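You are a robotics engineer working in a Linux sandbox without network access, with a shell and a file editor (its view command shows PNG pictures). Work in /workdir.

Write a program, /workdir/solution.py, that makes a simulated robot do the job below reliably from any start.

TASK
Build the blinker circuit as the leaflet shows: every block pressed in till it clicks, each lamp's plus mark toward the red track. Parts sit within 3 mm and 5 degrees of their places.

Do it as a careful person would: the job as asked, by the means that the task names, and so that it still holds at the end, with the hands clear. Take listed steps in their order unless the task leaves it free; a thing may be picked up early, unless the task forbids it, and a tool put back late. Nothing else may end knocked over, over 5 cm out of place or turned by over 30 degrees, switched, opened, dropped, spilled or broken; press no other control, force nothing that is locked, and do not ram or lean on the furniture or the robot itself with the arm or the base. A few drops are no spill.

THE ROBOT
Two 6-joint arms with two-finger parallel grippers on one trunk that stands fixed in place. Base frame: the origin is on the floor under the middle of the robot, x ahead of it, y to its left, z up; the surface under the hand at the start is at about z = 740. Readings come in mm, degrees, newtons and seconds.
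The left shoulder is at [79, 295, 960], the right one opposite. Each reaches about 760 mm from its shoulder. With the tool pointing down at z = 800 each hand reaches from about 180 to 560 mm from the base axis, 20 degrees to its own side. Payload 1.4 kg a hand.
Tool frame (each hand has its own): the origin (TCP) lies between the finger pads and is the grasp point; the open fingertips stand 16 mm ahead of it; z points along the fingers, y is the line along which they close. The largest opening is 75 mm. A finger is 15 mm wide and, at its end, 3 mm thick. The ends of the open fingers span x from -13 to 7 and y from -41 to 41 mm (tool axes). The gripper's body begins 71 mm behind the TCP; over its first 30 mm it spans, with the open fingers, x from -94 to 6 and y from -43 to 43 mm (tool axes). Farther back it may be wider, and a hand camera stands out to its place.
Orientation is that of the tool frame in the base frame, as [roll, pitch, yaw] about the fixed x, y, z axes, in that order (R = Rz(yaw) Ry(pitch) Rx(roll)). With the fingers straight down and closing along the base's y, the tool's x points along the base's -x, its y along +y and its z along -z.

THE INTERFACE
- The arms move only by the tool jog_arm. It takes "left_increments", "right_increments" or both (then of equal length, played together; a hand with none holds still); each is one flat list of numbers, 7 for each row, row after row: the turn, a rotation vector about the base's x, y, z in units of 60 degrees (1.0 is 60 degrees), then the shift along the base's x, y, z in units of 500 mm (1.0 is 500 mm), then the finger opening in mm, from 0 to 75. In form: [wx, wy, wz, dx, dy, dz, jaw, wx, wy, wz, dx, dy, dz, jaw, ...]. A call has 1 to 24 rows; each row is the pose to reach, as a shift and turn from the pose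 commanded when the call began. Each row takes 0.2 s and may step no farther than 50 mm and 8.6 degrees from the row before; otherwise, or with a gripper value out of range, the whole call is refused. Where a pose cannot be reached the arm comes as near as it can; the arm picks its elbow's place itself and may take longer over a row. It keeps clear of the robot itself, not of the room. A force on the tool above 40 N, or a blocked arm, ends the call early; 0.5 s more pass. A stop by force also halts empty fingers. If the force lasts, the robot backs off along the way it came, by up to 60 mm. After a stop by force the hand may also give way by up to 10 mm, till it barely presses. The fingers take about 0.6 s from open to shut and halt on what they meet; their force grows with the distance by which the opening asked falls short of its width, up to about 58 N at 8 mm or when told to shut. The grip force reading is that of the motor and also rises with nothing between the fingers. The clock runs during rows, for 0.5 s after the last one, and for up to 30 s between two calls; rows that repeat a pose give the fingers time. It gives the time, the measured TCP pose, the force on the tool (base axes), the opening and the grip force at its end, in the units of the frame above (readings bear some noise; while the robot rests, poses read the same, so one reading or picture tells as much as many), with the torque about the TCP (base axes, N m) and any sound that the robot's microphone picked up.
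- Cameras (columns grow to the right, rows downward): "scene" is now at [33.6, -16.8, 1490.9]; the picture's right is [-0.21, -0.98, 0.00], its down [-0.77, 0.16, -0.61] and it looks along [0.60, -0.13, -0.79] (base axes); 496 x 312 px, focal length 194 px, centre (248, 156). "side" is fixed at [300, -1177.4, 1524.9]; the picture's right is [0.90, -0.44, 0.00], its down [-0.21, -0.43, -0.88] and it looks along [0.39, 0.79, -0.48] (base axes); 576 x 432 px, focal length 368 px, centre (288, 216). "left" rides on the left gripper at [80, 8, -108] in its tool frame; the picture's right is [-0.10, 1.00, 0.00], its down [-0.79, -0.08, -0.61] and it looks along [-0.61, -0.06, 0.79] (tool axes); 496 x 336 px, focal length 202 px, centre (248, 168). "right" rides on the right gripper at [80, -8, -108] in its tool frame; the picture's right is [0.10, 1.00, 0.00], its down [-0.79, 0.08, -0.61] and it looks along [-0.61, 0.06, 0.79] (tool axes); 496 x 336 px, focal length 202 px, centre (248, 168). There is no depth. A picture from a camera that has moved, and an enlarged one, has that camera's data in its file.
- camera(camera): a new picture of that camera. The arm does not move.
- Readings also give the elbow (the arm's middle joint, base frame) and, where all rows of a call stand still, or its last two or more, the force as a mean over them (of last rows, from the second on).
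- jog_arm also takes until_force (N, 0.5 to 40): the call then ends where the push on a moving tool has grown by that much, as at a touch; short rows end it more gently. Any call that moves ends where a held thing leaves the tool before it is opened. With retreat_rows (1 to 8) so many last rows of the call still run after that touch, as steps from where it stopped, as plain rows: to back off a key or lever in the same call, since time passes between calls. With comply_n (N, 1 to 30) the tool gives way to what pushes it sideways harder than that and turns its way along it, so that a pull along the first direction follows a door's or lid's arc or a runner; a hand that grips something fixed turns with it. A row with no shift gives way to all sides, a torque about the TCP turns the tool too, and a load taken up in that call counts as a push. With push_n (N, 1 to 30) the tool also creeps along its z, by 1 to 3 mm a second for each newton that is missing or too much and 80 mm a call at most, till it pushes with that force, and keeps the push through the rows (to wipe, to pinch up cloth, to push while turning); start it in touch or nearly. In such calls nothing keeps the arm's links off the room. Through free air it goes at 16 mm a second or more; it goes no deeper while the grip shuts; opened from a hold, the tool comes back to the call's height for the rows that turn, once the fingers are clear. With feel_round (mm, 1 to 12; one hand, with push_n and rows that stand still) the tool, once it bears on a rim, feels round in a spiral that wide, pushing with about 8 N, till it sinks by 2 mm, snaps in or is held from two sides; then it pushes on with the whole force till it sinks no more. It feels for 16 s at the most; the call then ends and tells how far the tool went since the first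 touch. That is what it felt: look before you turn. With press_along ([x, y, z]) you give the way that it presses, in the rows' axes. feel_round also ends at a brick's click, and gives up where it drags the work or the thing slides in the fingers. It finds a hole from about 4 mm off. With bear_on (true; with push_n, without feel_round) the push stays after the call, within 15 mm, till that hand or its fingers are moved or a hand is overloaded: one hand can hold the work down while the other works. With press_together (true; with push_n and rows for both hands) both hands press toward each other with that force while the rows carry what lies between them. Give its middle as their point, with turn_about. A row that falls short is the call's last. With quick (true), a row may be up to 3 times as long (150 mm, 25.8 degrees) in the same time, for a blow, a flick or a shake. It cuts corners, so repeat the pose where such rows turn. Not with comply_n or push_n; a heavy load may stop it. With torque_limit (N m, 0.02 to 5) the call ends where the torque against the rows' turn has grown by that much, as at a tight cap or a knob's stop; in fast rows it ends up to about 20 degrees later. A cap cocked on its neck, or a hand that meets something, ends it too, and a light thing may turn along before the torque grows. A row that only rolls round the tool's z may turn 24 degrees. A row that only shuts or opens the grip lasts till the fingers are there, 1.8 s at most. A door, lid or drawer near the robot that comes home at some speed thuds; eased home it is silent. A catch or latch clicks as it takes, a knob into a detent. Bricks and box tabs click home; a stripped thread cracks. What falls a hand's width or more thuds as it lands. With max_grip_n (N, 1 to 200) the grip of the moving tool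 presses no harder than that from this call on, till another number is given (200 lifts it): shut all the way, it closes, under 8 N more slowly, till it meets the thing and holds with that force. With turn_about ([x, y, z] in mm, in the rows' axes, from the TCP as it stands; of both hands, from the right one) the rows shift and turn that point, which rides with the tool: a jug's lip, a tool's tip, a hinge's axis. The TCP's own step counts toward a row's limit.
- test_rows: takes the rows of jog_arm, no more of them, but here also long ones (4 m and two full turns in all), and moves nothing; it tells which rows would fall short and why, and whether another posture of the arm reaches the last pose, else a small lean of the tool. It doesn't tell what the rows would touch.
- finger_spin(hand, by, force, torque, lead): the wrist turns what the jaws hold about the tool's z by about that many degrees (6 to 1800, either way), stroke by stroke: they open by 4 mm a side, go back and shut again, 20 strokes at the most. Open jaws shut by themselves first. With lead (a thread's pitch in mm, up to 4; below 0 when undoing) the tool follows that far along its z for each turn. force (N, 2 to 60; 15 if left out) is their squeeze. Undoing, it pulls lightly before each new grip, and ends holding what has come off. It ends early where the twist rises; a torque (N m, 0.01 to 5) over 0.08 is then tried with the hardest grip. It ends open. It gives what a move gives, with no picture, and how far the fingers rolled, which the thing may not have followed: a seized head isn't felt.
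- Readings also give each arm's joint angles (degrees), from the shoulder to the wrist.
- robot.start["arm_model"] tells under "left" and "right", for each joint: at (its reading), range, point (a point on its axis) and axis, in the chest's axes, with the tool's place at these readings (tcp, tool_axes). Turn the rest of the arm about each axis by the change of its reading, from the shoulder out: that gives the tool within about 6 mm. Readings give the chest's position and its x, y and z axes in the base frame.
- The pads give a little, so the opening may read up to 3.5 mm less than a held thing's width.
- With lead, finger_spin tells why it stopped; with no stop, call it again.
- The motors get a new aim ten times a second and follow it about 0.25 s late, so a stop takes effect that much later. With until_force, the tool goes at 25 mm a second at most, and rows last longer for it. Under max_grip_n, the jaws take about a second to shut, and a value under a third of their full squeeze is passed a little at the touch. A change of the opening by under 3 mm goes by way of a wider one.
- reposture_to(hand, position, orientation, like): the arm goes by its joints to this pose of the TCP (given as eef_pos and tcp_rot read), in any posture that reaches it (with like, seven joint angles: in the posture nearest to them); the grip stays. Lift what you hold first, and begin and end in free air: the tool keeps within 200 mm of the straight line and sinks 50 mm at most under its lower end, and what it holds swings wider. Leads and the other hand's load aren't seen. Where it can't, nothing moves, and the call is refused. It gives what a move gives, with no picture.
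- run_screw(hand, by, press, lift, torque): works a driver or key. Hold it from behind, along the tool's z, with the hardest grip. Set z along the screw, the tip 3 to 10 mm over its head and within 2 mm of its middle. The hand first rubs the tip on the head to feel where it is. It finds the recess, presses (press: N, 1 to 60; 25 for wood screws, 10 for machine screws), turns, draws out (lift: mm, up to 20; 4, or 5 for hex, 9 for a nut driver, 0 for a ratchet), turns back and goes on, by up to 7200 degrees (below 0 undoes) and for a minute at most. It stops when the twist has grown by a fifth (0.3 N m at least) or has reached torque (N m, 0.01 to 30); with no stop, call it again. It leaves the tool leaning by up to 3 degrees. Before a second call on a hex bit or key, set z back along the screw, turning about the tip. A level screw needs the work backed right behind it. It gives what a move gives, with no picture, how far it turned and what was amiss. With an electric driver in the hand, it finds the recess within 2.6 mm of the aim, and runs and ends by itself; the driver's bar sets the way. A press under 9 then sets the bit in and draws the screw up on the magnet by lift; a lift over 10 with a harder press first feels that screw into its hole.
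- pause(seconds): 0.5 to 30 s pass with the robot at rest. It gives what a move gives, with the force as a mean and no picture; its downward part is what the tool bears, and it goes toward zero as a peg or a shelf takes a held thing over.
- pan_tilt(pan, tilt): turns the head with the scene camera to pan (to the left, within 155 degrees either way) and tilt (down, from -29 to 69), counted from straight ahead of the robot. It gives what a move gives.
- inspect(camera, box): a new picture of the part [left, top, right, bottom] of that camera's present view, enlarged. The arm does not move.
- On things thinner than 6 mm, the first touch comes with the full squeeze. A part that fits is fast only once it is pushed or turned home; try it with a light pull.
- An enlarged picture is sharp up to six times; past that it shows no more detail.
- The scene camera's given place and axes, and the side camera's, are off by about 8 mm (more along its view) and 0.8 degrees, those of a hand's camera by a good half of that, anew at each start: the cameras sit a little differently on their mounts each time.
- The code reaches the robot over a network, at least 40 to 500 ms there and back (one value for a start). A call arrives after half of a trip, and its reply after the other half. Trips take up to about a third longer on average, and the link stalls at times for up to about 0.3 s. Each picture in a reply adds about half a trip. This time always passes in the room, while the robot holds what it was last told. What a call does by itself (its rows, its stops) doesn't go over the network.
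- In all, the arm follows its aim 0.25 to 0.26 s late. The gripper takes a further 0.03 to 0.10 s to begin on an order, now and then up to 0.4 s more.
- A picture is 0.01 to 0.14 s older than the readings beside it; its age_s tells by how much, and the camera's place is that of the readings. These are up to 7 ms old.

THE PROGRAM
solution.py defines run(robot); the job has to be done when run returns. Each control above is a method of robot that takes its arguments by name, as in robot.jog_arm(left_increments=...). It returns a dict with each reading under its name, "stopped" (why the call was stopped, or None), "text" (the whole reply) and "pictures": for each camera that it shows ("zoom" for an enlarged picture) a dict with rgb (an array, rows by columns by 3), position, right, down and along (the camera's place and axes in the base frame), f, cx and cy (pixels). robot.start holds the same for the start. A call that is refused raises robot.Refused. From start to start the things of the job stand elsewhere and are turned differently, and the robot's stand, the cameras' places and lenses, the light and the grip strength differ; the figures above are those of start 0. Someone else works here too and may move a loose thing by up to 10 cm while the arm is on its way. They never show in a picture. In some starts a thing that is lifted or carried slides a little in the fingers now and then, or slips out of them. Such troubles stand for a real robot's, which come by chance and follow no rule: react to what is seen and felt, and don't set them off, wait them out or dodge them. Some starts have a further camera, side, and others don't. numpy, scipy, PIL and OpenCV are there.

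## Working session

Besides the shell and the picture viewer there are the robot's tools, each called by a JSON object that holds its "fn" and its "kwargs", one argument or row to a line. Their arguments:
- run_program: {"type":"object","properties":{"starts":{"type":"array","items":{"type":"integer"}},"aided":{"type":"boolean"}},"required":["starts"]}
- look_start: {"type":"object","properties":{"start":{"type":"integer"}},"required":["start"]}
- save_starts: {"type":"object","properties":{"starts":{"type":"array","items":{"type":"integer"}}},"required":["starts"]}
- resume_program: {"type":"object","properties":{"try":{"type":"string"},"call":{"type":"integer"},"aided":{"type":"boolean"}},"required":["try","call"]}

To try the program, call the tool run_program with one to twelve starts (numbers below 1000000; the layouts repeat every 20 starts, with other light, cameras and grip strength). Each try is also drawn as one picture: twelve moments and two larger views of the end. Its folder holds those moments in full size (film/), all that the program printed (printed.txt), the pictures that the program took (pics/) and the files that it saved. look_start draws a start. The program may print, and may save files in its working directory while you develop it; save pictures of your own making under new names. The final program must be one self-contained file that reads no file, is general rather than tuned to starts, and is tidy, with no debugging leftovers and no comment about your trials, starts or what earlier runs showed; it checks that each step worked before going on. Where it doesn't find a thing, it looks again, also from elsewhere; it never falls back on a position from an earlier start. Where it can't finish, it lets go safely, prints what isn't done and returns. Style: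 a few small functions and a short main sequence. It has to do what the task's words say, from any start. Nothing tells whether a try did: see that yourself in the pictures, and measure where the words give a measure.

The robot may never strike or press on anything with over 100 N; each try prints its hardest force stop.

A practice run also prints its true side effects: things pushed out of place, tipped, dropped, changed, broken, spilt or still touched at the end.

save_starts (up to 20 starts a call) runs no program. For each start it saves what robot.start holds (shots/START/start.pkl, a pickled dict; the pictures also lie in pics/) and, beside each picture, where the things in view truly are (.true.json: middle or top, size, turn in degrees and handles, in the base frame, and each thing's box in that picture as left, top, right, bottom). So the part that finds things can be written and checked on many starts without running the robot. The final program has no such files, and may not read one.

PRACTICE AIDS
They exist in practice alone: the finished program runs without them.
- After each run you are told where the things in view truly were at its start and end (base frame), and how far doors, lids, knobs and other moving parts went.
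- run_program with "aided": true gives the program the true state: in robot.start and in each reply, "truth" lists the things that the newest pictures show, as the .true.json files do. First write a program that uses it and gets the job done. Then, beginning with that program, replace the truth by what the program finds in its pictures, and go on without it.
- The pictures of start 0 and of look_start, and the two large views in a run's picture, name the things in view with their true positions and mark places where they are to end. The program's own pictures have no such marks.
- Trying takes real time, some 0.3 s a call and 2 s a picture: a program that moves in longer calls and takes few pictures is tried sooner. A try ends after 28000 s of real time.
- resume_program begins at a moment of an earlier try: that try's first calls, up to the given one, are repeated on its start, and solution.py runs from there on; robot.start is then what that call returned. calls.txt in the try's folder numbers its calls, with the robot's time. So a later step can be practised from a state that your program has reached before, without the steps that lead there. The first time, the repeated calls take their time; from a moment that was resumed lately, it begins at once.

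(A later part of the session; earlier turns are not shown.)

{"fn": "run_program", "kwargs": {
  "starts": [13]
}}

```text
start 13: the program ran to its end; ended at 5 s after 9 calls; force stops 0; side effects: none; picture: runs/003_start13/film.png
truly, at the start (base frame, mm): transistor block middle [496.0, 215.0, 774.0], turned -90.0 degrees; transistor block middle [336.0, -321.0, 774.0], turned 0.0 degrees; capacitor block middle [336.0, 215.0, 776.0], turned -90.0 degrees; capacitor block middle [496.0, -321.0, 776.0], turned -90.0 degrees; yellow resistor block middle [416.0, -255.0, 773.0], turned -90.0 degrees; yellow resistor block middle [336.0, 281.0, 773.0], turned 0.0 degrees; blue resistor block middle [416.0, 281.0, 773.0], turned -90.0 degrees; blue resistor block middle [496.0, -255.0, 773.0], turned 0.0 degrees; red lamp block middle [416.0, -321.0, 776.0], turned -90.0 degrees; green lamp block middle [416.0, 215.0, 776.0], turned 0.0 degrees; key block middle [336.0, -255.0, 774.0], turned -90.0 degrees; bridge block middle [496.0, 281.0, 770.0], turned -90.0 degrees; knurled nut middle [519.0, -445.0, 757.0], turned 180.0 degrees; black banana plug middle [520.0, 488.0, 746.0], turned 112.0 degrees; black banana plug middle [520.0, 528.0, 746.0], turned 91.0 degrees; yellow banana plug middle [520.0, 464.0, 746.0], turned 91.0 degrees
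truly, at the end (base frame, mm): transistor block middle [496.0, 215.0, 774.0], turned -90.0 degrees; transistor block middle [336.0, -321.0, 774.0], turned 0.0 degrees; capacitor block middle [336.0, 215.0, 776.0], turned -90.0 degrees; capacitor block middle [496.0, -321.0, 776.0], turned -90.0 degrees; yellow resistor block middle [416.0, -255.0, 773.0], turned -90.0 degrees; yellow resistor block middle [336.0, 281.0, 773.0], turned 0.0 degrees; blue resistor block middle [416.0, 281.0, 773.0], turned -90.0 degrees; blue resistor block middle [496.0, -255.0, 773.0], turned 0.0 degrees; red lamp block middle [416.0, -321.0, 776.0], turned -90.0 degrees; green lamp block middle [416.0, 215.0, 776.0], turned 0.0 degrees; key block middle [336.0, -255.0, 774.0], turned -90.0 degrees; bridge block middle [496.0, 281.0, 770.0], turned -90.0 degrees; knurled nut middle [519.0, -445.0, 757.0], turned 180.0 degrees; black banana plug middle [520.0, 488.0, 746.0], turned 112.0 degrees; black banana plug middle [520.0, 528.0, 746.0], turned 91.0 degrees; yellow banana plug middle [520.0, 464.0, 746.0], turned 91.0 degrees
own': array([-0.7974,  0.0789, -0.5982]), 'along': array([ 0.5953, -0.0589, -0.8013]), 'f': 712.4, 'cx': 395.3, 'cy': 256.6, 'age_s': 0.041}
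6.93 times; it has an f, cx and cy of its own (312, 496, 3) {'position': array([  33.8,   -7.9, 1489.4]), 'right': array([-0.0985, -0.9951,  0.    ]), 'down': array([-0.7974,  0.079 , -0.5982]), 'along': array([ 0.5953, -0.0589, -0.8013]), 'f': 1694.0, 'cx': 823.5, 'cy': 561.6, 'age_s': 0.032}
6.20 times; it has an f, cx and cy of its own (312, 496, 3) {'position': array([  33.8,   -7.9, 1489.4]), 'right': array([-0.0985, -0.9951,  0.    ]), 'down': array([-0.7974,  0.079 , -0.5982]), 'along': array([ 0.5953, -0.0589, -0.8013]), 'f': 1514.8, 'cx': 421.6, 'cy': 549.7, 'age_s': 0.04}
6.20 times; it has an f, cx and cy of its own (312, 496, 3) {'position': array([  33.8,   -7.9, 1489.4]), 'right': array([-0.0985, -0.9951,  0.    ]), 'down': array([-0.7974,  0.079 , -0.5982]), 'along': array([ 0.5953, -0.0589, -0.8013]), 'f': 1514.8, 'cx': 700.6, 'cy': 332.7, 'age_s': 0.047}
9.02 times; it has an f, cx and cy of its own (312, 496, 3) {'position': array([  33.8,   -7.9, 1489.4]), 'right': array([-0.0985, -0.9951,  0.    ]), 'down': array([-0.7974,  0.079 , -0.5982]), 'along': array([ 0.5953, -0.0589, -0.8013]), 'f': 2203.4, 'cx': 793.6, 'cy': 174.0, 'age_s': 0.042}
8.67 times; it has an f, cx and cy of its own (312, 496, 3) {'position': array([  33.8,   -7.9, 1489.4]), 'right': array([-0.0985, -0.9951,  0.    ]), 'down': array([-0.7974,  0.079 , -0.5982]), 'along': array([ 0.5953, -0.0589, -0.8013]), 'f': 2117.5, 'cx': 339.0, 'cy': 208.0, 'age_s': 0.026}
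4.13 times; it has an f, cx and cy of its own (312, 496, 3) {'position': array([  33.8,   -7.9, 1489.4]), 'right': array([-0.0985, -0.9951,  0.    ]), 'down': array([-0.7974,  0.079 , -0.5982]), 'along': array([ 0.5953, -0.0589, -0.8013]), 'f': 1009.9, 'cx': 301.7, 'cy': -15.5, 'age_s': 0.024}
4.16 times; it has an f, cx and cy of its own (312, 496, 3) {'position': array([  33.8,   -7.9, 1489.4]), 'right': array([-0.0985, -0.9951,  0.    ]), 'down': array([-0.7974,  0.079 , -0.5982]), 'along': array([ 0.5953, -0.0589, -0.8013]), 'f': 1016.4, 'cx': 645.3, 'cy': -58.2, 'age_s': 0.048}
4.46 times; it has an f, cx and cy of its own (312, 496, 3) {'position': array([  33.8,   -7.9, 1489.4]), 'right': array([-0.0985, -0.9951,  0.    ]), 'down': array([-0.7974,  0.079 , -0.5982]), 'along': array([ 0.5953, -0.0589, -0.8013]), 'f': 1089.0, 'cx': -61.8, 'cy': -17.8, 'age_s': 0.032}
```

```bash
cd /workdir; ls -R runs/003_start13; cat runs/003_start13/calls.txt; cat > mont.py <<'EOF'
import sys
from PIL import Image, ImageDraw
def mont(files,out,cols=3,scale=1.0):
    ims=[Image.open(f).convert('RGB') for f in files]
    w=int(max(i.width for i in ims)*scale);h=int(max(i.height for i in ims)*scale)
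    rows=(len(ims)+cols-1)//cols
    W=Image.new('RGB',(w*cols,h*rows))
    for k,i in enumerate(ims):
        i=i.resize((int(i.width*scale),int(i.height*scale)),Image.LANCZOS)
        ImageDraw.Draw(i).text((2,2),files[k].split('/')[-1],fill=(255,0,255))
        W.paste(i,((k%cols)*w,(k//cols)*h))
    W.save(out)
if __name__=='__main__':
    mont(sys.argv[4:],sys.argv[1],int(sys.argv[2]),float(sys.argv[3]))
EOF
python3 mont.py pics/m.png 3 1.3 runs/003_start13/pics/*zoom*.png
```

```text
runs/003_start13:
calls.txt
film
film.png
pics
printed.txt
solution.py

runs/003_start13/film:
00_0s.png
01_0s.png
02_0s.png
03_0s.png
04_0s.png
05_0s.png
06_5s.png
07_5s.png
08_5s.png
09_5s.png
10_5s.png
11_5s.png

runs/003_start13/pics:
000_left.json
000_left.png
000_right.json
000_right.png
000_scene.json
000_scene.png
000_side.json
000_side.png
001_zoom.json
001_zoom.png
002_zoom.json
002_zoom.png
003_zoom.json
003_zoom.png
004_zoom.json
004_zoom.png
005_zoom.json
005_zoom.png
006_zoom.json
006_zoom.png
007_zoom.json
007_zoom.png
008_zoom.json
008_zoom.png
009_zoom.json
009_zoom.png
1 0.2 s inspect
2 0.8 s inspect
3 1.3 s inspect
4 1.8 s inspect
5 2.3 s inspect
6 2.8 s inspect
7 3.3 s inspect
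8 3.9 s inspect
9 4.4 s inspect
```

View /workdir/pics/m.png

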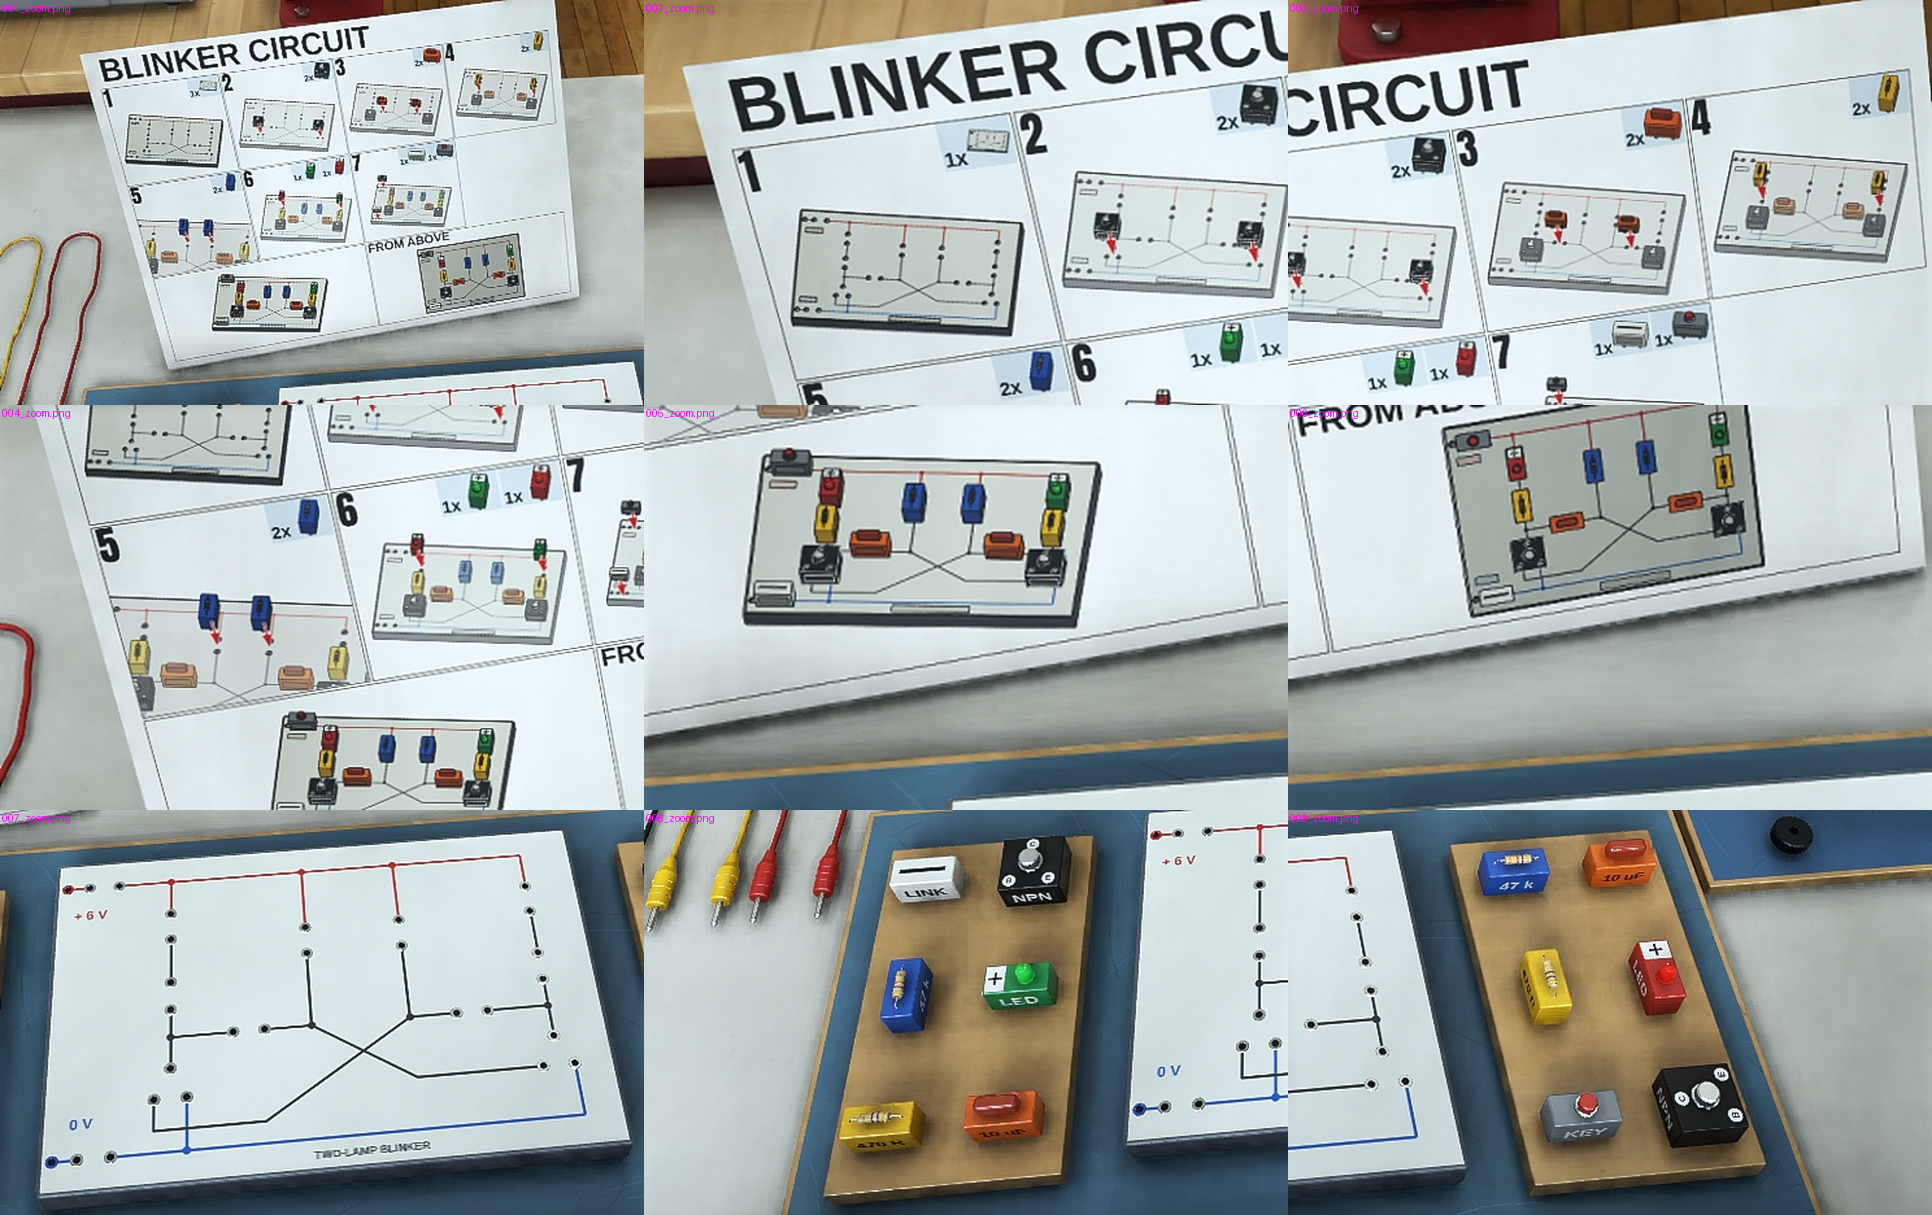

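```bash
cd /workdir; cat > solution.py <<'EOF'
import numpy as np, pickle, os, time, sys
from scipy.spatial.transform import Rotation as Rot
def pose(r,h):
    return np.array(r[h+'_eef_pos']), Rot.from_euler('xyz',r[h+'_tcp_rot'],degrees=True)
def move(robot,r,h,p,R,jaw=75,**kw):
    p0,R0=pose(r,h)
    d=np.array(p)-p0; w=(R*R0.inv()).as_rotvec(degrees=True)
    n=int(max(np.ceil(np.linalg.norm(d)/35),np.ceil(np.linalg.norm(w)/7),2))
    rows=[]
    for i in range(1,n+1):
        rows+=list(w*i/n/60)+list(d*i/n/500)+[jaw]
    return robot.jog_arm(**{h+'_increments':[float(v) for v in rows]},**kw)
def run(robot):
    print(os.getcwd(), os.listdir('.'), sys.version, os.cpu_count())
    log=[]
    r=robot.start
    down=Rot.from_euler('xyz',[180,0,180],degrees=True)
    for p,R in (([330,200,950],down),([400,60,900],down),([420,215,880],Rot.from_euler('y',-15,degrees=True)*down),([420,60,850],Rot.from_euler('y',-15,degrees=True)*down)):
        r=move(robot,r,'left',p,R); log.append(r)
        print(r['text'],list(r['pictures']),list(r))
        z=robot.inspect(camera='left',box=[124,20,372,188]); log.append(z)
        print(z['text'],list(z))
    r=robot.jog_arm(left_increments=[0,0,0,0,0,0,20]*3); log.append(r)
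    z=robot.inspect(camera='left',box=[165,110,331,222]); log.append(z)
    z=robot.inspect(camera='side',box=[100,170,260,290]); log.append(z)
    r=robot.pause(seconds=0.5); print(r['text'])
    r=robot.test_rows(left_increments=[0,0,0,0.5,0,0,20]); print(r)
    r=robot.camera(camera='left'); print(r['text'])
    r=robot.reposture_to(hand='left',position=[350,200,900],orientation=[180,0,180]); print(r['text'])
    pickle.dump(log,open('log.pkl','wb'))
EOF
```

```text
(no output)
```

{"fn": "run_program", "kwargs": {
  "starts": [13],
  "aided": true
}}

```text
start 13: the program ran to its end; ended at 17 s after 15 calls; force stops 0; side effects: none; picture: runs/004_start13/film.png
truly, at the start (base frame, mm): transistor block middle [496.0, 215.0, 774.0], turned -90.0 degrees; transistor block middle [336.0, -321.0, 774.0], turned 0.0 degrees; capacitor block middle [336.0, 215.0, 776.0], turned -90.0 degrees; capacitor block middle [496.0, -321.0, 776.0], turned -90.0 degrees; yellow resistor block middle [416.0, -255.0, 773.0], turned -90.0 degrees; yellow resistor block middle [336.0, 281.0, 773.0], turned 0.0 degrees; blue resistor block middle [416.0, 281.0, 773.0], turned -90.0 degrees; blue resistor block middle [496.0, -255.0, 773.0], turned 0.0 degrees; red lamp block middle [416.0, -321.0, 776.0], turned -90.0 degrees; green lamp block middle [416.0, 215.0, 776.0], turned 0.0 degrees; key block middle [336.0, -255.0, 774.0], turned -90.0 degrees; bridge block middle [496.0, 281.0, 770.0], turned -90.0 degrees; knurled nut middle [519.0, -445.0, 757.0], turned 180.0 degrees; black banana plug middle [520.0, 488.0, 746.0], turned 112.0 degrees; black banana plug middle [520.0, 528.0, 746.0], turned 91.0 degrees; yellow banana plug middle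 [520.0, 464.0, 746.0], turned 91.0 degrees
truly, at the end (base frame, mm): transistor block middle [496.0, 215.0, 774.0], turned -90.0 degrees; transistor block middle [336.0, -321.0, 774.0], turned 0.0 degrees; capacitor block middle [336.0, 215.0, 776.0], turned -90.0 degrees; capacitor block middle [496.0, -321.0, 776.0], turned -90.0 degrees; yellow resistor block middle [416.0, -255.0, 773.0], turned -90.0 degrees; yellow resistor block middle [336.0, 281.0, 773.0], turned 0.0 degrees; blue resistor block middle [416.0, 281.0, 773.0], turned -90.0 degrees; blue resistor block middle [496.0, -255.0, 773.0], turned 0.0 degrees; red lamp block middle [416.0, -321.0, 776.0], turned -90.0 degrees; green lamp block middle [416.0, 215.0, 776.0], turned 0.0 degrees; key block middle [336.0, -255.0, 774.0], turned -90.0 degrees; bridge block middle [496.0, 281.0, 770.0], turned -90.0 degrees; socket panel middle [426.0, -20.0, 762.0], turned -90.0 degrees; blue work board middle [416.0, -20.0, 753.0], turned -90.0 degrees; red banana plug middle [520.0, 360.0, 746.0], turned 94.0 degrees; red banana plug middle [520.0, 400.0, 746.0], turned 117.0 degrees
ow resistor block', 'centre': [416.0, -255.0, 773.0], 'size': [19.0, 38.0, 40.0], 'yaw': -90.0, 'tilt': 0, 'foot_top_z': [753.0, 793.0]}, {'name': 'yellow resistor block', 'centre': [336.0, 281.0, 773.0], 'size': [19.0, 38.0, 40.0], 'yaw': 0.0, 'tilt': 0, 'foot_top_z': [753.0, 793.0]}, {'name': 'blue resistor block', 'centre': [416.0, 281.0, 773.0], 'size': [19.0, 38.0, 40.0], 'yaw': -90.0, 'tilt': 0, 'foot_top_z': [753.0, 793.0]}, {'name': 'blue resistor block', 'centre': [496.0, -255.0, 773.0], 'size': [19.0, 38.0, 40.0], 'yaw': 0.0, 'tilt': 0, 'foot_top_z': [753.0, 793.0]}, {'name': 'red lamp block', 'centre': [416.0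, -321.0, 776.0], 'size': [19.0, 38.0, 46.0], 'yaw': -90.0, 'tilt': 0, 'foot_top_z': [753.0, 799.0]}, {'name': 'green lamp block', 'centre': [416.0, 215.0, 776.0], 'size': [19.0, 38.0, 46.0], 'yaw': 0.0, 'tilt': 0, 'foot_top_z': [753.0, 799.0]}, {'name': 'key block', 'centre': [336.0, -255.0, 774.0], 'size': [38.0, 19.0, 43.0], 'yaw': -90.0, 'tilt': 0, 'foot_top_z': [753.0, 796.0]}, {'name': 'bridge block', 'centre': [496.0, 281.0, 770.0], 'size': [38.0, 19.0, 35.0], 'yaw': -90.0, 'tilt': 0, 'foot_top_z': [753.0, 788.0]}, {'name': 'socket panel', 'centre': [426.0, -20.0, 762.0], 'size': [340.0, 225.0, 24.0], 'yaw': -90.0, 'tilt': 0, 'foot_top_z': [750.0, 774.0]}, {'name': 'blue work board', 'centre': [416.0, -20.0, 753.0], 'size': [720.0, 310.0, 26.0], 'yaw': -90.0, 'tilt': 0, 'foot_top_z': [740.0, 766.0]}, {'name': 'blinker leaflet', 'centre': [712.0, 68.0, 873.0], 'size': [420.0, 193.0, 265.0], 'yaw': -82.0, 'tilt': 0, 'foot_top_z': [740.0, 1005.0]}, {'name': 'knurled nut', 'centre': [519.0, -445.0, 757.0], 'size': [25.0, 25.0, 14.0], 'yaw': 180.0, 'tilt': 0, 'foot_top_z': [750.0, 764.0]}], 'pictures': {}}
taken
t: 16.6
left_eef_pos: [363.7, 203.0, 900.2]
left_tcp_rot: [179.0, 3.0, -177.7]
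left_contact_force: [3.3, 0.7, 1.2]
left_wrist_torque: [0.05, -0.06, 0.06]
left_finger_gap: 19.7
left_finger_force: 0.0
left_joint angles: [16.2, 19.2, 0.0, 99.9, 58.4, 91.9, 18.4]
left_elbow: [160.6, 268.9, 1206.7]
right_eef_pos: [283.3, -426.4, 968.3]
right_tcp_rot: [-179.9, -1.1, 179.3]
right_contact_force: [-0.3, -0.6, 0.7]
right_wrist_torque: [0.02, -0.04, -0.02]
right_finger_gap: 75.2
right_finger_force: 0.1
right_joint angles: [-25.1, 6.1, 0.0, 101.0, 73.8, 90.5, -24.4]
right_elbow: [103.0, -321.2, 1220.8]
chest position: [-0.3, -0.1, 960.0]
chest axes: [[1.0, 0.0, 0.0001], [0.0, 1.0, 0.0001], [-0.0001, -0.0001, 1.0]]
head pan, tilt: [-5.7, 53.3]
```

```bash
cd /workdir; d=$(ls -d runs/* | tail -1); ls $d $d/pics; cat $d/printed.txt | cut -c1-600
```

```text
runs/004_start13:
calls.txt
film
film.png
log.pkl
pics
printed.txt
solution.py

runs/004_start13/pics:
000_left.json
000_left.png
000_right.json
000_right.png
000_scene.json
000_scene.png
000_side.json
000_side.png
002_zoom.json
002_zoom.png
004_zoom.json
004_zoom.png
007_zoom.json
007_zoom.png
009_zoom.json
009_zoom.png
012_zoom.json
012_zoom.png
013_zoom.json
013_zoom.png
016_left.json
016_left.png
/workdir/runs/004_start13 ['.link', 'solution.py', 'printed.txt', 'pics'] 3.13.15 (main, Aug  5 2026, 12:25:43) [GCC 15.3.0] 2
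t: 2.5
left_eef_pos: [319.3, 201.5, 951.1]
left_tcp_rot: [-179.8, -0.9, 178.5]
left_contact_force: [-4.0, 0.9, -0.8]
left_wrist_torque: [0.02, 0.03, -0.1]
left_finger_gap: 74.9
left_finger_force: 0.0
left_joint angles: [18.0, 11.4, 0.0, 98.8, 70.7, 89.6, 16.4]
left_elbow: [130.3, 279.0, 1219.6]
right_eef_pos: [283.3, -426.5, 968.4]
right_tcp_rot: [-179.9, -1.1, 179.2]
right_contact_force: [0.5, -0.1, 1.1]
right_wrist_torque: [-0.04, -0.02, -0.02]
right_finger_gap: 75.2
right_finger_force: 0.0
right_joint angles: [-25.1, 6.1, 0.0, 101.0, 73.8, 90.5, -24.4]
right_elbow: [103.0, -321.2, 1220.8]
left joints allow a turn about the tool's z of: [140.0, -100.0]
chest position: [-0.2, -0.0, 960.0]
chest axes: [[1.0, 0.0, 0.0], [0.0, 1.0, 0.0], [0.0, 0.0, 1.0]]
head pan, tilt: [-5.7, 53.3] [] ['stopped', 'text', 't', 'left_eef_pos', 'left_tcp_rot', 'left_contact_force', 'left_wrist_torque', 'left_finger_gap', 'left_finger_force', 'left_joint angles', 'left_elbow', 'right_eef_pos', 'right_tcp_rot', 'right_contact_force', 'right_wrist_torque', 'right_finger_gap', 'right_finger_force', 'right_joint angles', 'right_elbow', "left joints allow a turn about the tool's z of", 'chest position', 'chest axes', 'head pan, tilt', 'truth', 'pictures']
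2.00 times; it has an f, cx and cy of its own ['stopped', 'text', '2.00 times; it has an f, cx and cy of its own', 'truth', 'pictures']
t: 4.9
left_eef_pos: [411.7, 58.8, 900.5]
left_tcp_rot: [-178.8, 1.7, -179.3]
left_contact_force: [-5.3, 4.0, -2.3]
left_wrist_torque: [-0.07, 0.03, -0.06]
left_finger_gap: 74.9
left_finger_force: 0.0
left_joint angles: [31.3, 43.6, 0.0, 62.3, 72.0, 89.9, 31.9]
left_elbow: [234.7, 194.0, 1151.8]
right_eef_pos: [283.3, -426.5, 968.4]
right_tcp_rot: [-179.9, -1.1, 179.2]
right_contact_force: [-0.9, -0.6, -0.2]
right_wrist_torque: [0.03, 0.01, 0.02]
right_finger_gap: 75.2
right_finger_force: 0.0
right_joint angles: [-25.1, 6.1, 0.0, 101.0, 73.8, 90.5, -24.4]
right_elbow: [103.0, -321.2, 1220.8]
left joints allow a turn about the tool's z of: [150.0, -80.0]
chest position: [-0.2, -0.0, 960.0]
chest axes: [[1.0, 0.0, 0.0], [0.0, 1.0, 0.0], [0.0, 0.0, 1.0]]
head pan, tilt: [-5.7, 53.3] [] ['stopped', 'text', 't', 'left_eef_pos', 'left_tcp_rot', 'left_contact_force', 'left_wrist_torque', 'left_finger_gap', 'left_finger_force', 'left_joint angles', 'left_elbow', 'right_eef_pos', 'right_tcp_rot', 'right_contact_force', 'right_wrist_torque', 'right_finger_gap', 'right_finger_force', 'right_joint angles', 'right_elbow', "left joints allow a turn about the tool's z of", 'chest position', 'chest axes', 'head pan, tilt', 'truth', 'pictures']
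2.00 times; it has an f, cx and cy of its own ['stopped', 'text', '2.00 times; it has an f, cx and cy of its own', 'truth', 'pictures']
t: 7.3
left_eef_pos: [413.1, 215.3, 872.7]
left_tcp_rot: [178.9, 11.6, -177.8]
left_contact_force: [5.0, -1.6, -1.2]
left_wrist_torque: [-0.11, 0.1, 0.03]
left_finger_gap: 74.9
left_finger_force: 0.1
left_joint angles: [13.5, 22.8, 0.0, 101.0, 45.3, 94.1, 15.5]
left_elbow: [177.4, 271.6, 1202.5]
right_eef_pos: [283.3, -426.4, 968.4]
right_tcp_rot: [-179.9, -1.1, 179.2]
right_contact_force: [0.0, -0.2, -0.3]
right_wrist_torque: [0.03, 0.0, -0.02]
right_finger_gap: 75.2
right_finger_force: 0.0
right_joint angles: [-25.1, 6.1, 0.0, 101.0, 73.8, 90.5, -24.4]
right_elbow: [103.0, -321.2, 1220.8]
left joints allow a turn about the tool's z of: [140.0, -100.0]
chest position: [-0.2, -0.0, 960.0]
chest axes: [[1.0, 0.0, 0.0], [0.0, 1.0, 0.0], [0.0, 0.0, 1.0]]
head pan, tilt: [-5.7, 53.3] [] ['stopped', 'text', 't', 'left_eef_pos', 'left_tcp_rot', 'left_contact_force', 'left_wrist_torque', 'left_finger_gap', 'left_finger_force', 'left_joint angles', 'left_elbow', 'right_eef_pos', 'right_tcp_rot', 'right_contact_force', 'right_wrist_torque', 'right_finger_gap', 'right_finger_force', 'right_joint angles', 'right_elbow', "left joints allow a turn about the tool's z of", 'chest position', 'chest axes', 'head pan, tilt', 'truth', 'pictures']
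2.00 times; it has an f, cx and cy of its own ['stopped', 'text', '2.00 times; it has an f, cx and cy of its own', 'truth', 'pictures']
t: 9.6
left_eef_pos: [421.0, 60.9, 857.1]
left_tcp_rot: [-179.5, 17.1, 177.5]
left_contact_force: [-5.7, 2.9, -0.5]
left_wrist_torque: [0.02, -0.01, -0.08]
left_finger_gap: 74.9
left_finger_force: 0.1
left_joint angles: [33.8, 33.9, 0.0, 88.0, 43.0, 98.3, 30.1]
left_elbow: [200.6, 207.6, 1179.6]
right_eef_pos: [283.3, -426.5, 968.4]
right_tcp_rot: [-179.9, -1.1, 179.2]
right_contact_force: [-0.1, -0.2, -0.5]
right_wrist_torque: [0.04, 0.01, -0.02]
right_finger_gap: 75.2
right_finger_force: 0.1
right_joint angles: [-25.1, 6.1, 0.0, 101.0, 73.8, 90.5, -24.4]
right_elbow: [103.0, -321.2, 1220.8]
left joints allow a turn about the tool's z of: [150.0, -80.0]
chest position: [-0.2, -0.0, 960.0]
chest axes: [[1.0, 0.0, 0.0], [0.0, 1.0, 0.0], [0.0, 0.0, 1.0]]
head pan, tilt: [-5.7, 53.3] [] ['stopped', 'text', 't', 'left_eef_pos', 'left_tcp_rot', 'left_contact_force', 'left_wrist_torque', 'left_finger_gap', 'left_finger_force', 'left_joint angles', 'left_elbow', 'right_eef_pos', 'right_tcp_rot', 'right_contact_force', 'right_wrist_torque', 'right_finger_gap', 'right_finger_force', 'right_joint angles', 'right_elbow', "left joints allow a turn about the tool's z of", 'chest position', 'chest axes', 'head pan, tilt', 'truth', 'pictures']
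2.00 times; it has an f, cx and cy of its own ['stopped', 'text', '2.00 times; it has an f, cx and cy of its own', 'truth', 'pictures']
t: 14.5
left_eef_pos: [423.4, 60.2, 858.4]
left_tcp_rot: [-179.4, 17.6, 178.3]
left_contact_force: [-4.5, 2.5, -1.0]
left_mean force: [-3.97, 2.93, -0.19]
left_wrist_torque: [-0.05, 0.01, -0.03]
left_finger_gap: 19.7
left_finger_force: 0.1
left_joint angles: [33.8, 34.0, 0.0, 87.6, 43.0, 98.8, 30.9]
left_elbow: [200.6, 207.6, 1179.6]
right_eef_pos: [283.3, -426.5, 968.4]
right_tcp_rot: [-179.9, -1.1, 179.2]
right_contact_force: [0.0, -0.4, 0.2]
right_mean force: [0.2, 0.24, 0.18]
right_wrist_torque: [0.0, -0.01, 0.01]
right_finger_gap: 75.2
right_finger_force: 0.0
right_joint angles: [-25.1, 6.1, 0.0, 101.0, 73.8, 90.5, -24.4]
right_elbow: [103.0, -321.2, 1220.8]
chest position: [-0.2, -0.0, 960.0]
chest axes: [[1.0, 0.0, 0.0], [0.0, 1.0, 0.0], [0.0, 0.0, 1.0]]
head pan, tilt: [-5.7, 53.3]
{'stopped': None, 'text': "left hand would fall short: row 1 (row 1: the arm can't take that pose from this posture; short by 124.0 mm and 0.0 degrees; no clear posture reaches the last pose from here)", 'left hand would fall short': "row 1 (row 1: the arm can't take that pose from this posture; short by 124.0 mm and 0.0 degrees; no clear posture reaches the last pose from here)", 'truth': [{'name': 'transistor block', 'centre': [496.0, 215.0, 774.0], 'size': [38.0, 38.0, 42.0], 'yaw': -90.0, 'tilt': 0, 'foot_top_z': [753.0, 795.0]}, {'name': 'transistor block', 'centre': [336.0, -321.0, 774.0
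taken
t: 16.6
left_eef_pos: [363.7, 203.0, 900.2]
left_tcp_rot: [179.0, 3.0, -177.7]
left_contact_force: [3.3, 0.7, 1.2]
left_wrist_torque: [0.05, -0.06, 0.06]
left_finger_gap: 19.7
left_finger_force: 0.0
left_joint angles: [16.2, 19.2, 0.0, 99.9, 58.4, 91.9, 18.4]
left_elbow: [160.6, 268.9, 1206.7]
right_eef_pos: [283.3, -426.4, 968.3]
right_tcp_rot: [-179.9, -1.1, 179.3]
right_contact_force: [-0.3, -0.6, 0.7]
right_wrist_torque: [0.02, -0.04, -0.02]
right_finger_gap: 75.2
right_finger_force: 0.1
right_joint angles: [-25.1, 6.1, 0.0, 101.0, 73.8, 90.5, -24.4]
right_elbow: [103.0, -321.2, 1220.8]
chest position: [-0.3, -0.1, 960.0]
chest axes: [[1.0, 0.0, 0.0001], [0.0, 1.0, 0.0001], [-0.0001, -0.0001, 1.0]]
head pan, tilt: [-5.7, 53.3]
```

```bash
cd /workdir; d=runs/004_start13; python3 mont.py pics/m.png 3 1.2 $d/pics/0{02,04,07,09,12,13}_zoom.png $d/pics/016_left.png; cat $d/calls.txt
```

```text
1 2.5 s jog_arm
2 2.9 s inspect
3 4.9 s jog_arm
4 5.2 s inspect
5 7.3 s jog_arm
6 7.6 s inspect
7 9.6 s jog_arm
8 10.0 s inspect
9 12.0 s jog_arm
10 12.4 s inspect
11 13.0 s inspect
12 14.5 s pause
13 14.8 s test_rows
14 15.2 s camera
15 16.6 s reposture_to
```

View /workdir/pics/m.png

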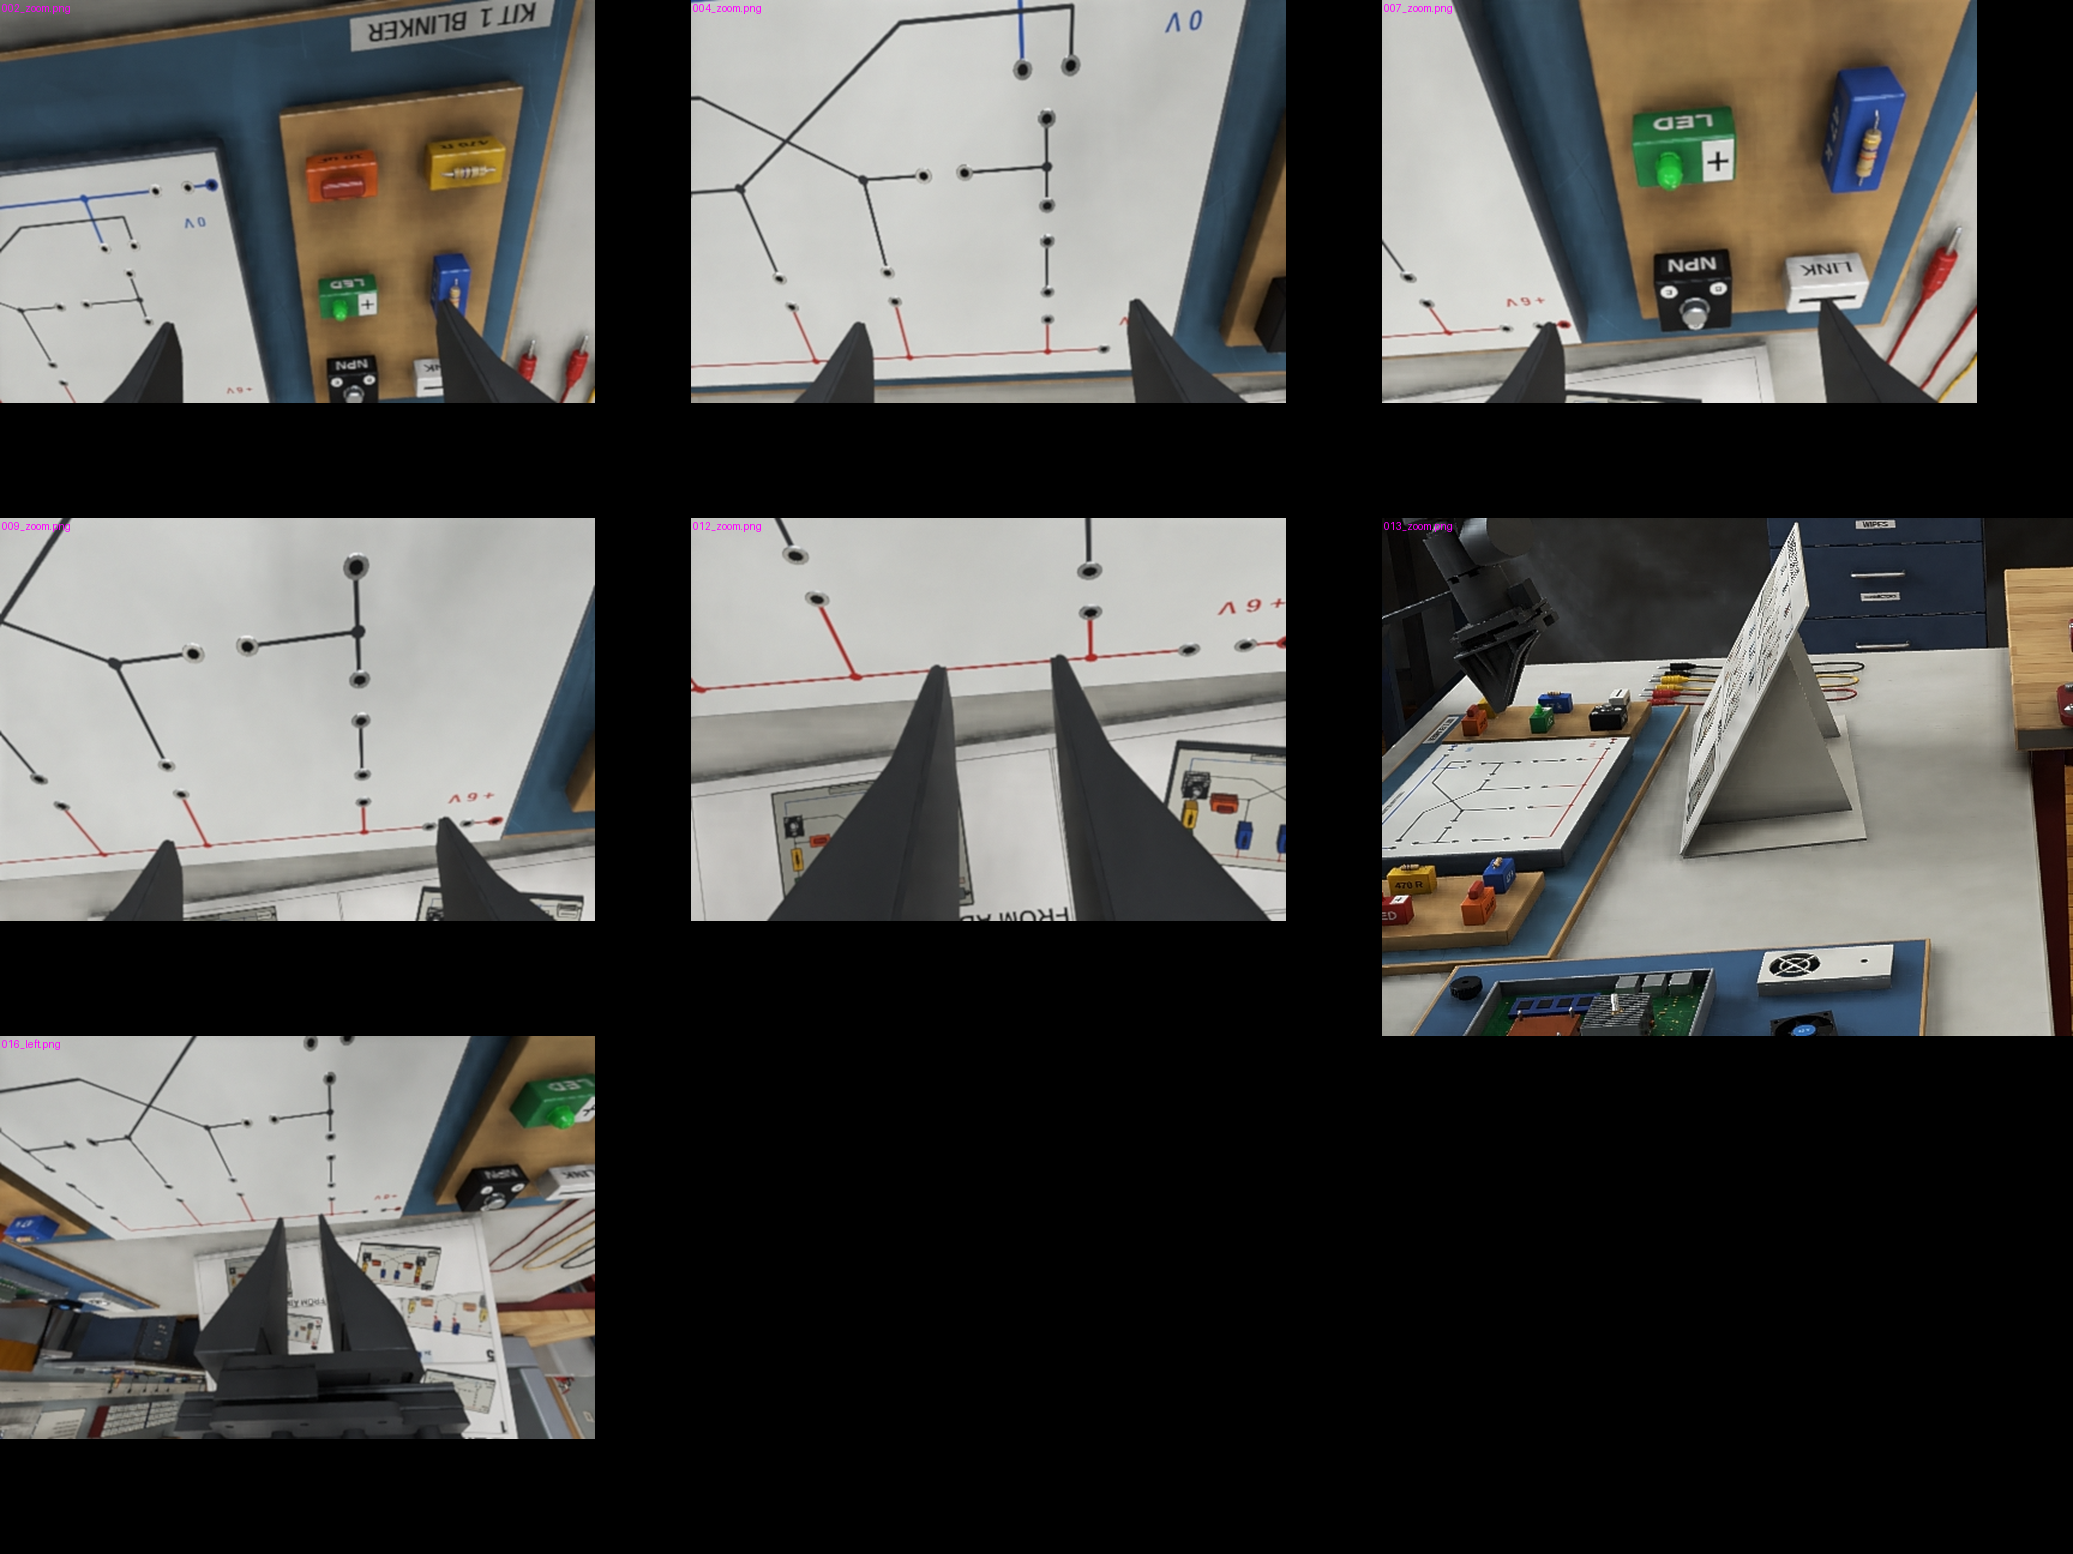

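```bash
cd /workdir; cat > /tmp/a.py <<'EOF'
import cv2, numpy as np, json
im=cv2.imread('runs/003_start13/pics/007_zoom.png')
c=json.load(open('runs/003_start13/pics/007_zoom.json'))
# corners (montage/1.3)
src=np.array([[61,869-810],[563,830-810],[632,1141-810],[38,1196-810]])/1.3
S=4
dst=np.array([[0,0],[340,0],[340,225],[0,225]])*S+40
H=cv2.getPerspectiveTransform(src.astype('f'),dst.astype('f'))
w=cv2.warpPerspective(im,H,(340*S+80,225*S+80),flags=cv2.INTER_CUBIC)
cv2.imwrite('pics/m.png',w)
g=cv2.GaussianBlur(w.max(2).astype('f'),(0,0),5)
from scipy import ndimage as ni
mn=(g==ni.minimum_filter(g,21))&(g<110)
for y,x in zip(*np.nonzero(mn)):
    u=(x-40)/S-170; v=112.5-(y-40)/S
    if abs(u)<166 and abs(v)<110: print(round(v,1),round(-u,1),int(g[y,x]))
EOF
python3 /tmp/a.py | sort -k2 -n | tr '\n' ';'
```

```text
-60.2 -146.2 71;50.2 -137.0 59;69.8 -137.0 58;-1.0 -136.8 70;-40.8 -136.8 69;18.5 -136.8 68;-20.0 -136.5 75;-60.2 -127.2 68;-19.8 -98.8 65;-20.0 -79.5 61;-19.8 -50.8 76;31.8 -50.8 58;51.5 -50.8 57;-40.0 -20.2 107;-19.8 10.2 77;32.0 10.2 60;51.5 10.2 57;-19.5 39.2 53;-19.5 58.5 52;-60.0 86.8 53;-0.5 96.5 57;-19.8 96.5 76;-40.8 96.5 54;18.8 96.8 55;50.5 96.8 53;70.0 96.8 53;-60.0 106.2 52;-93.2 130.5 50;95.5 131.0 55;-93.2 149.8 49;95.5 150.2 56;-93.2 164.0 71;95.5 164.8 77;
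```

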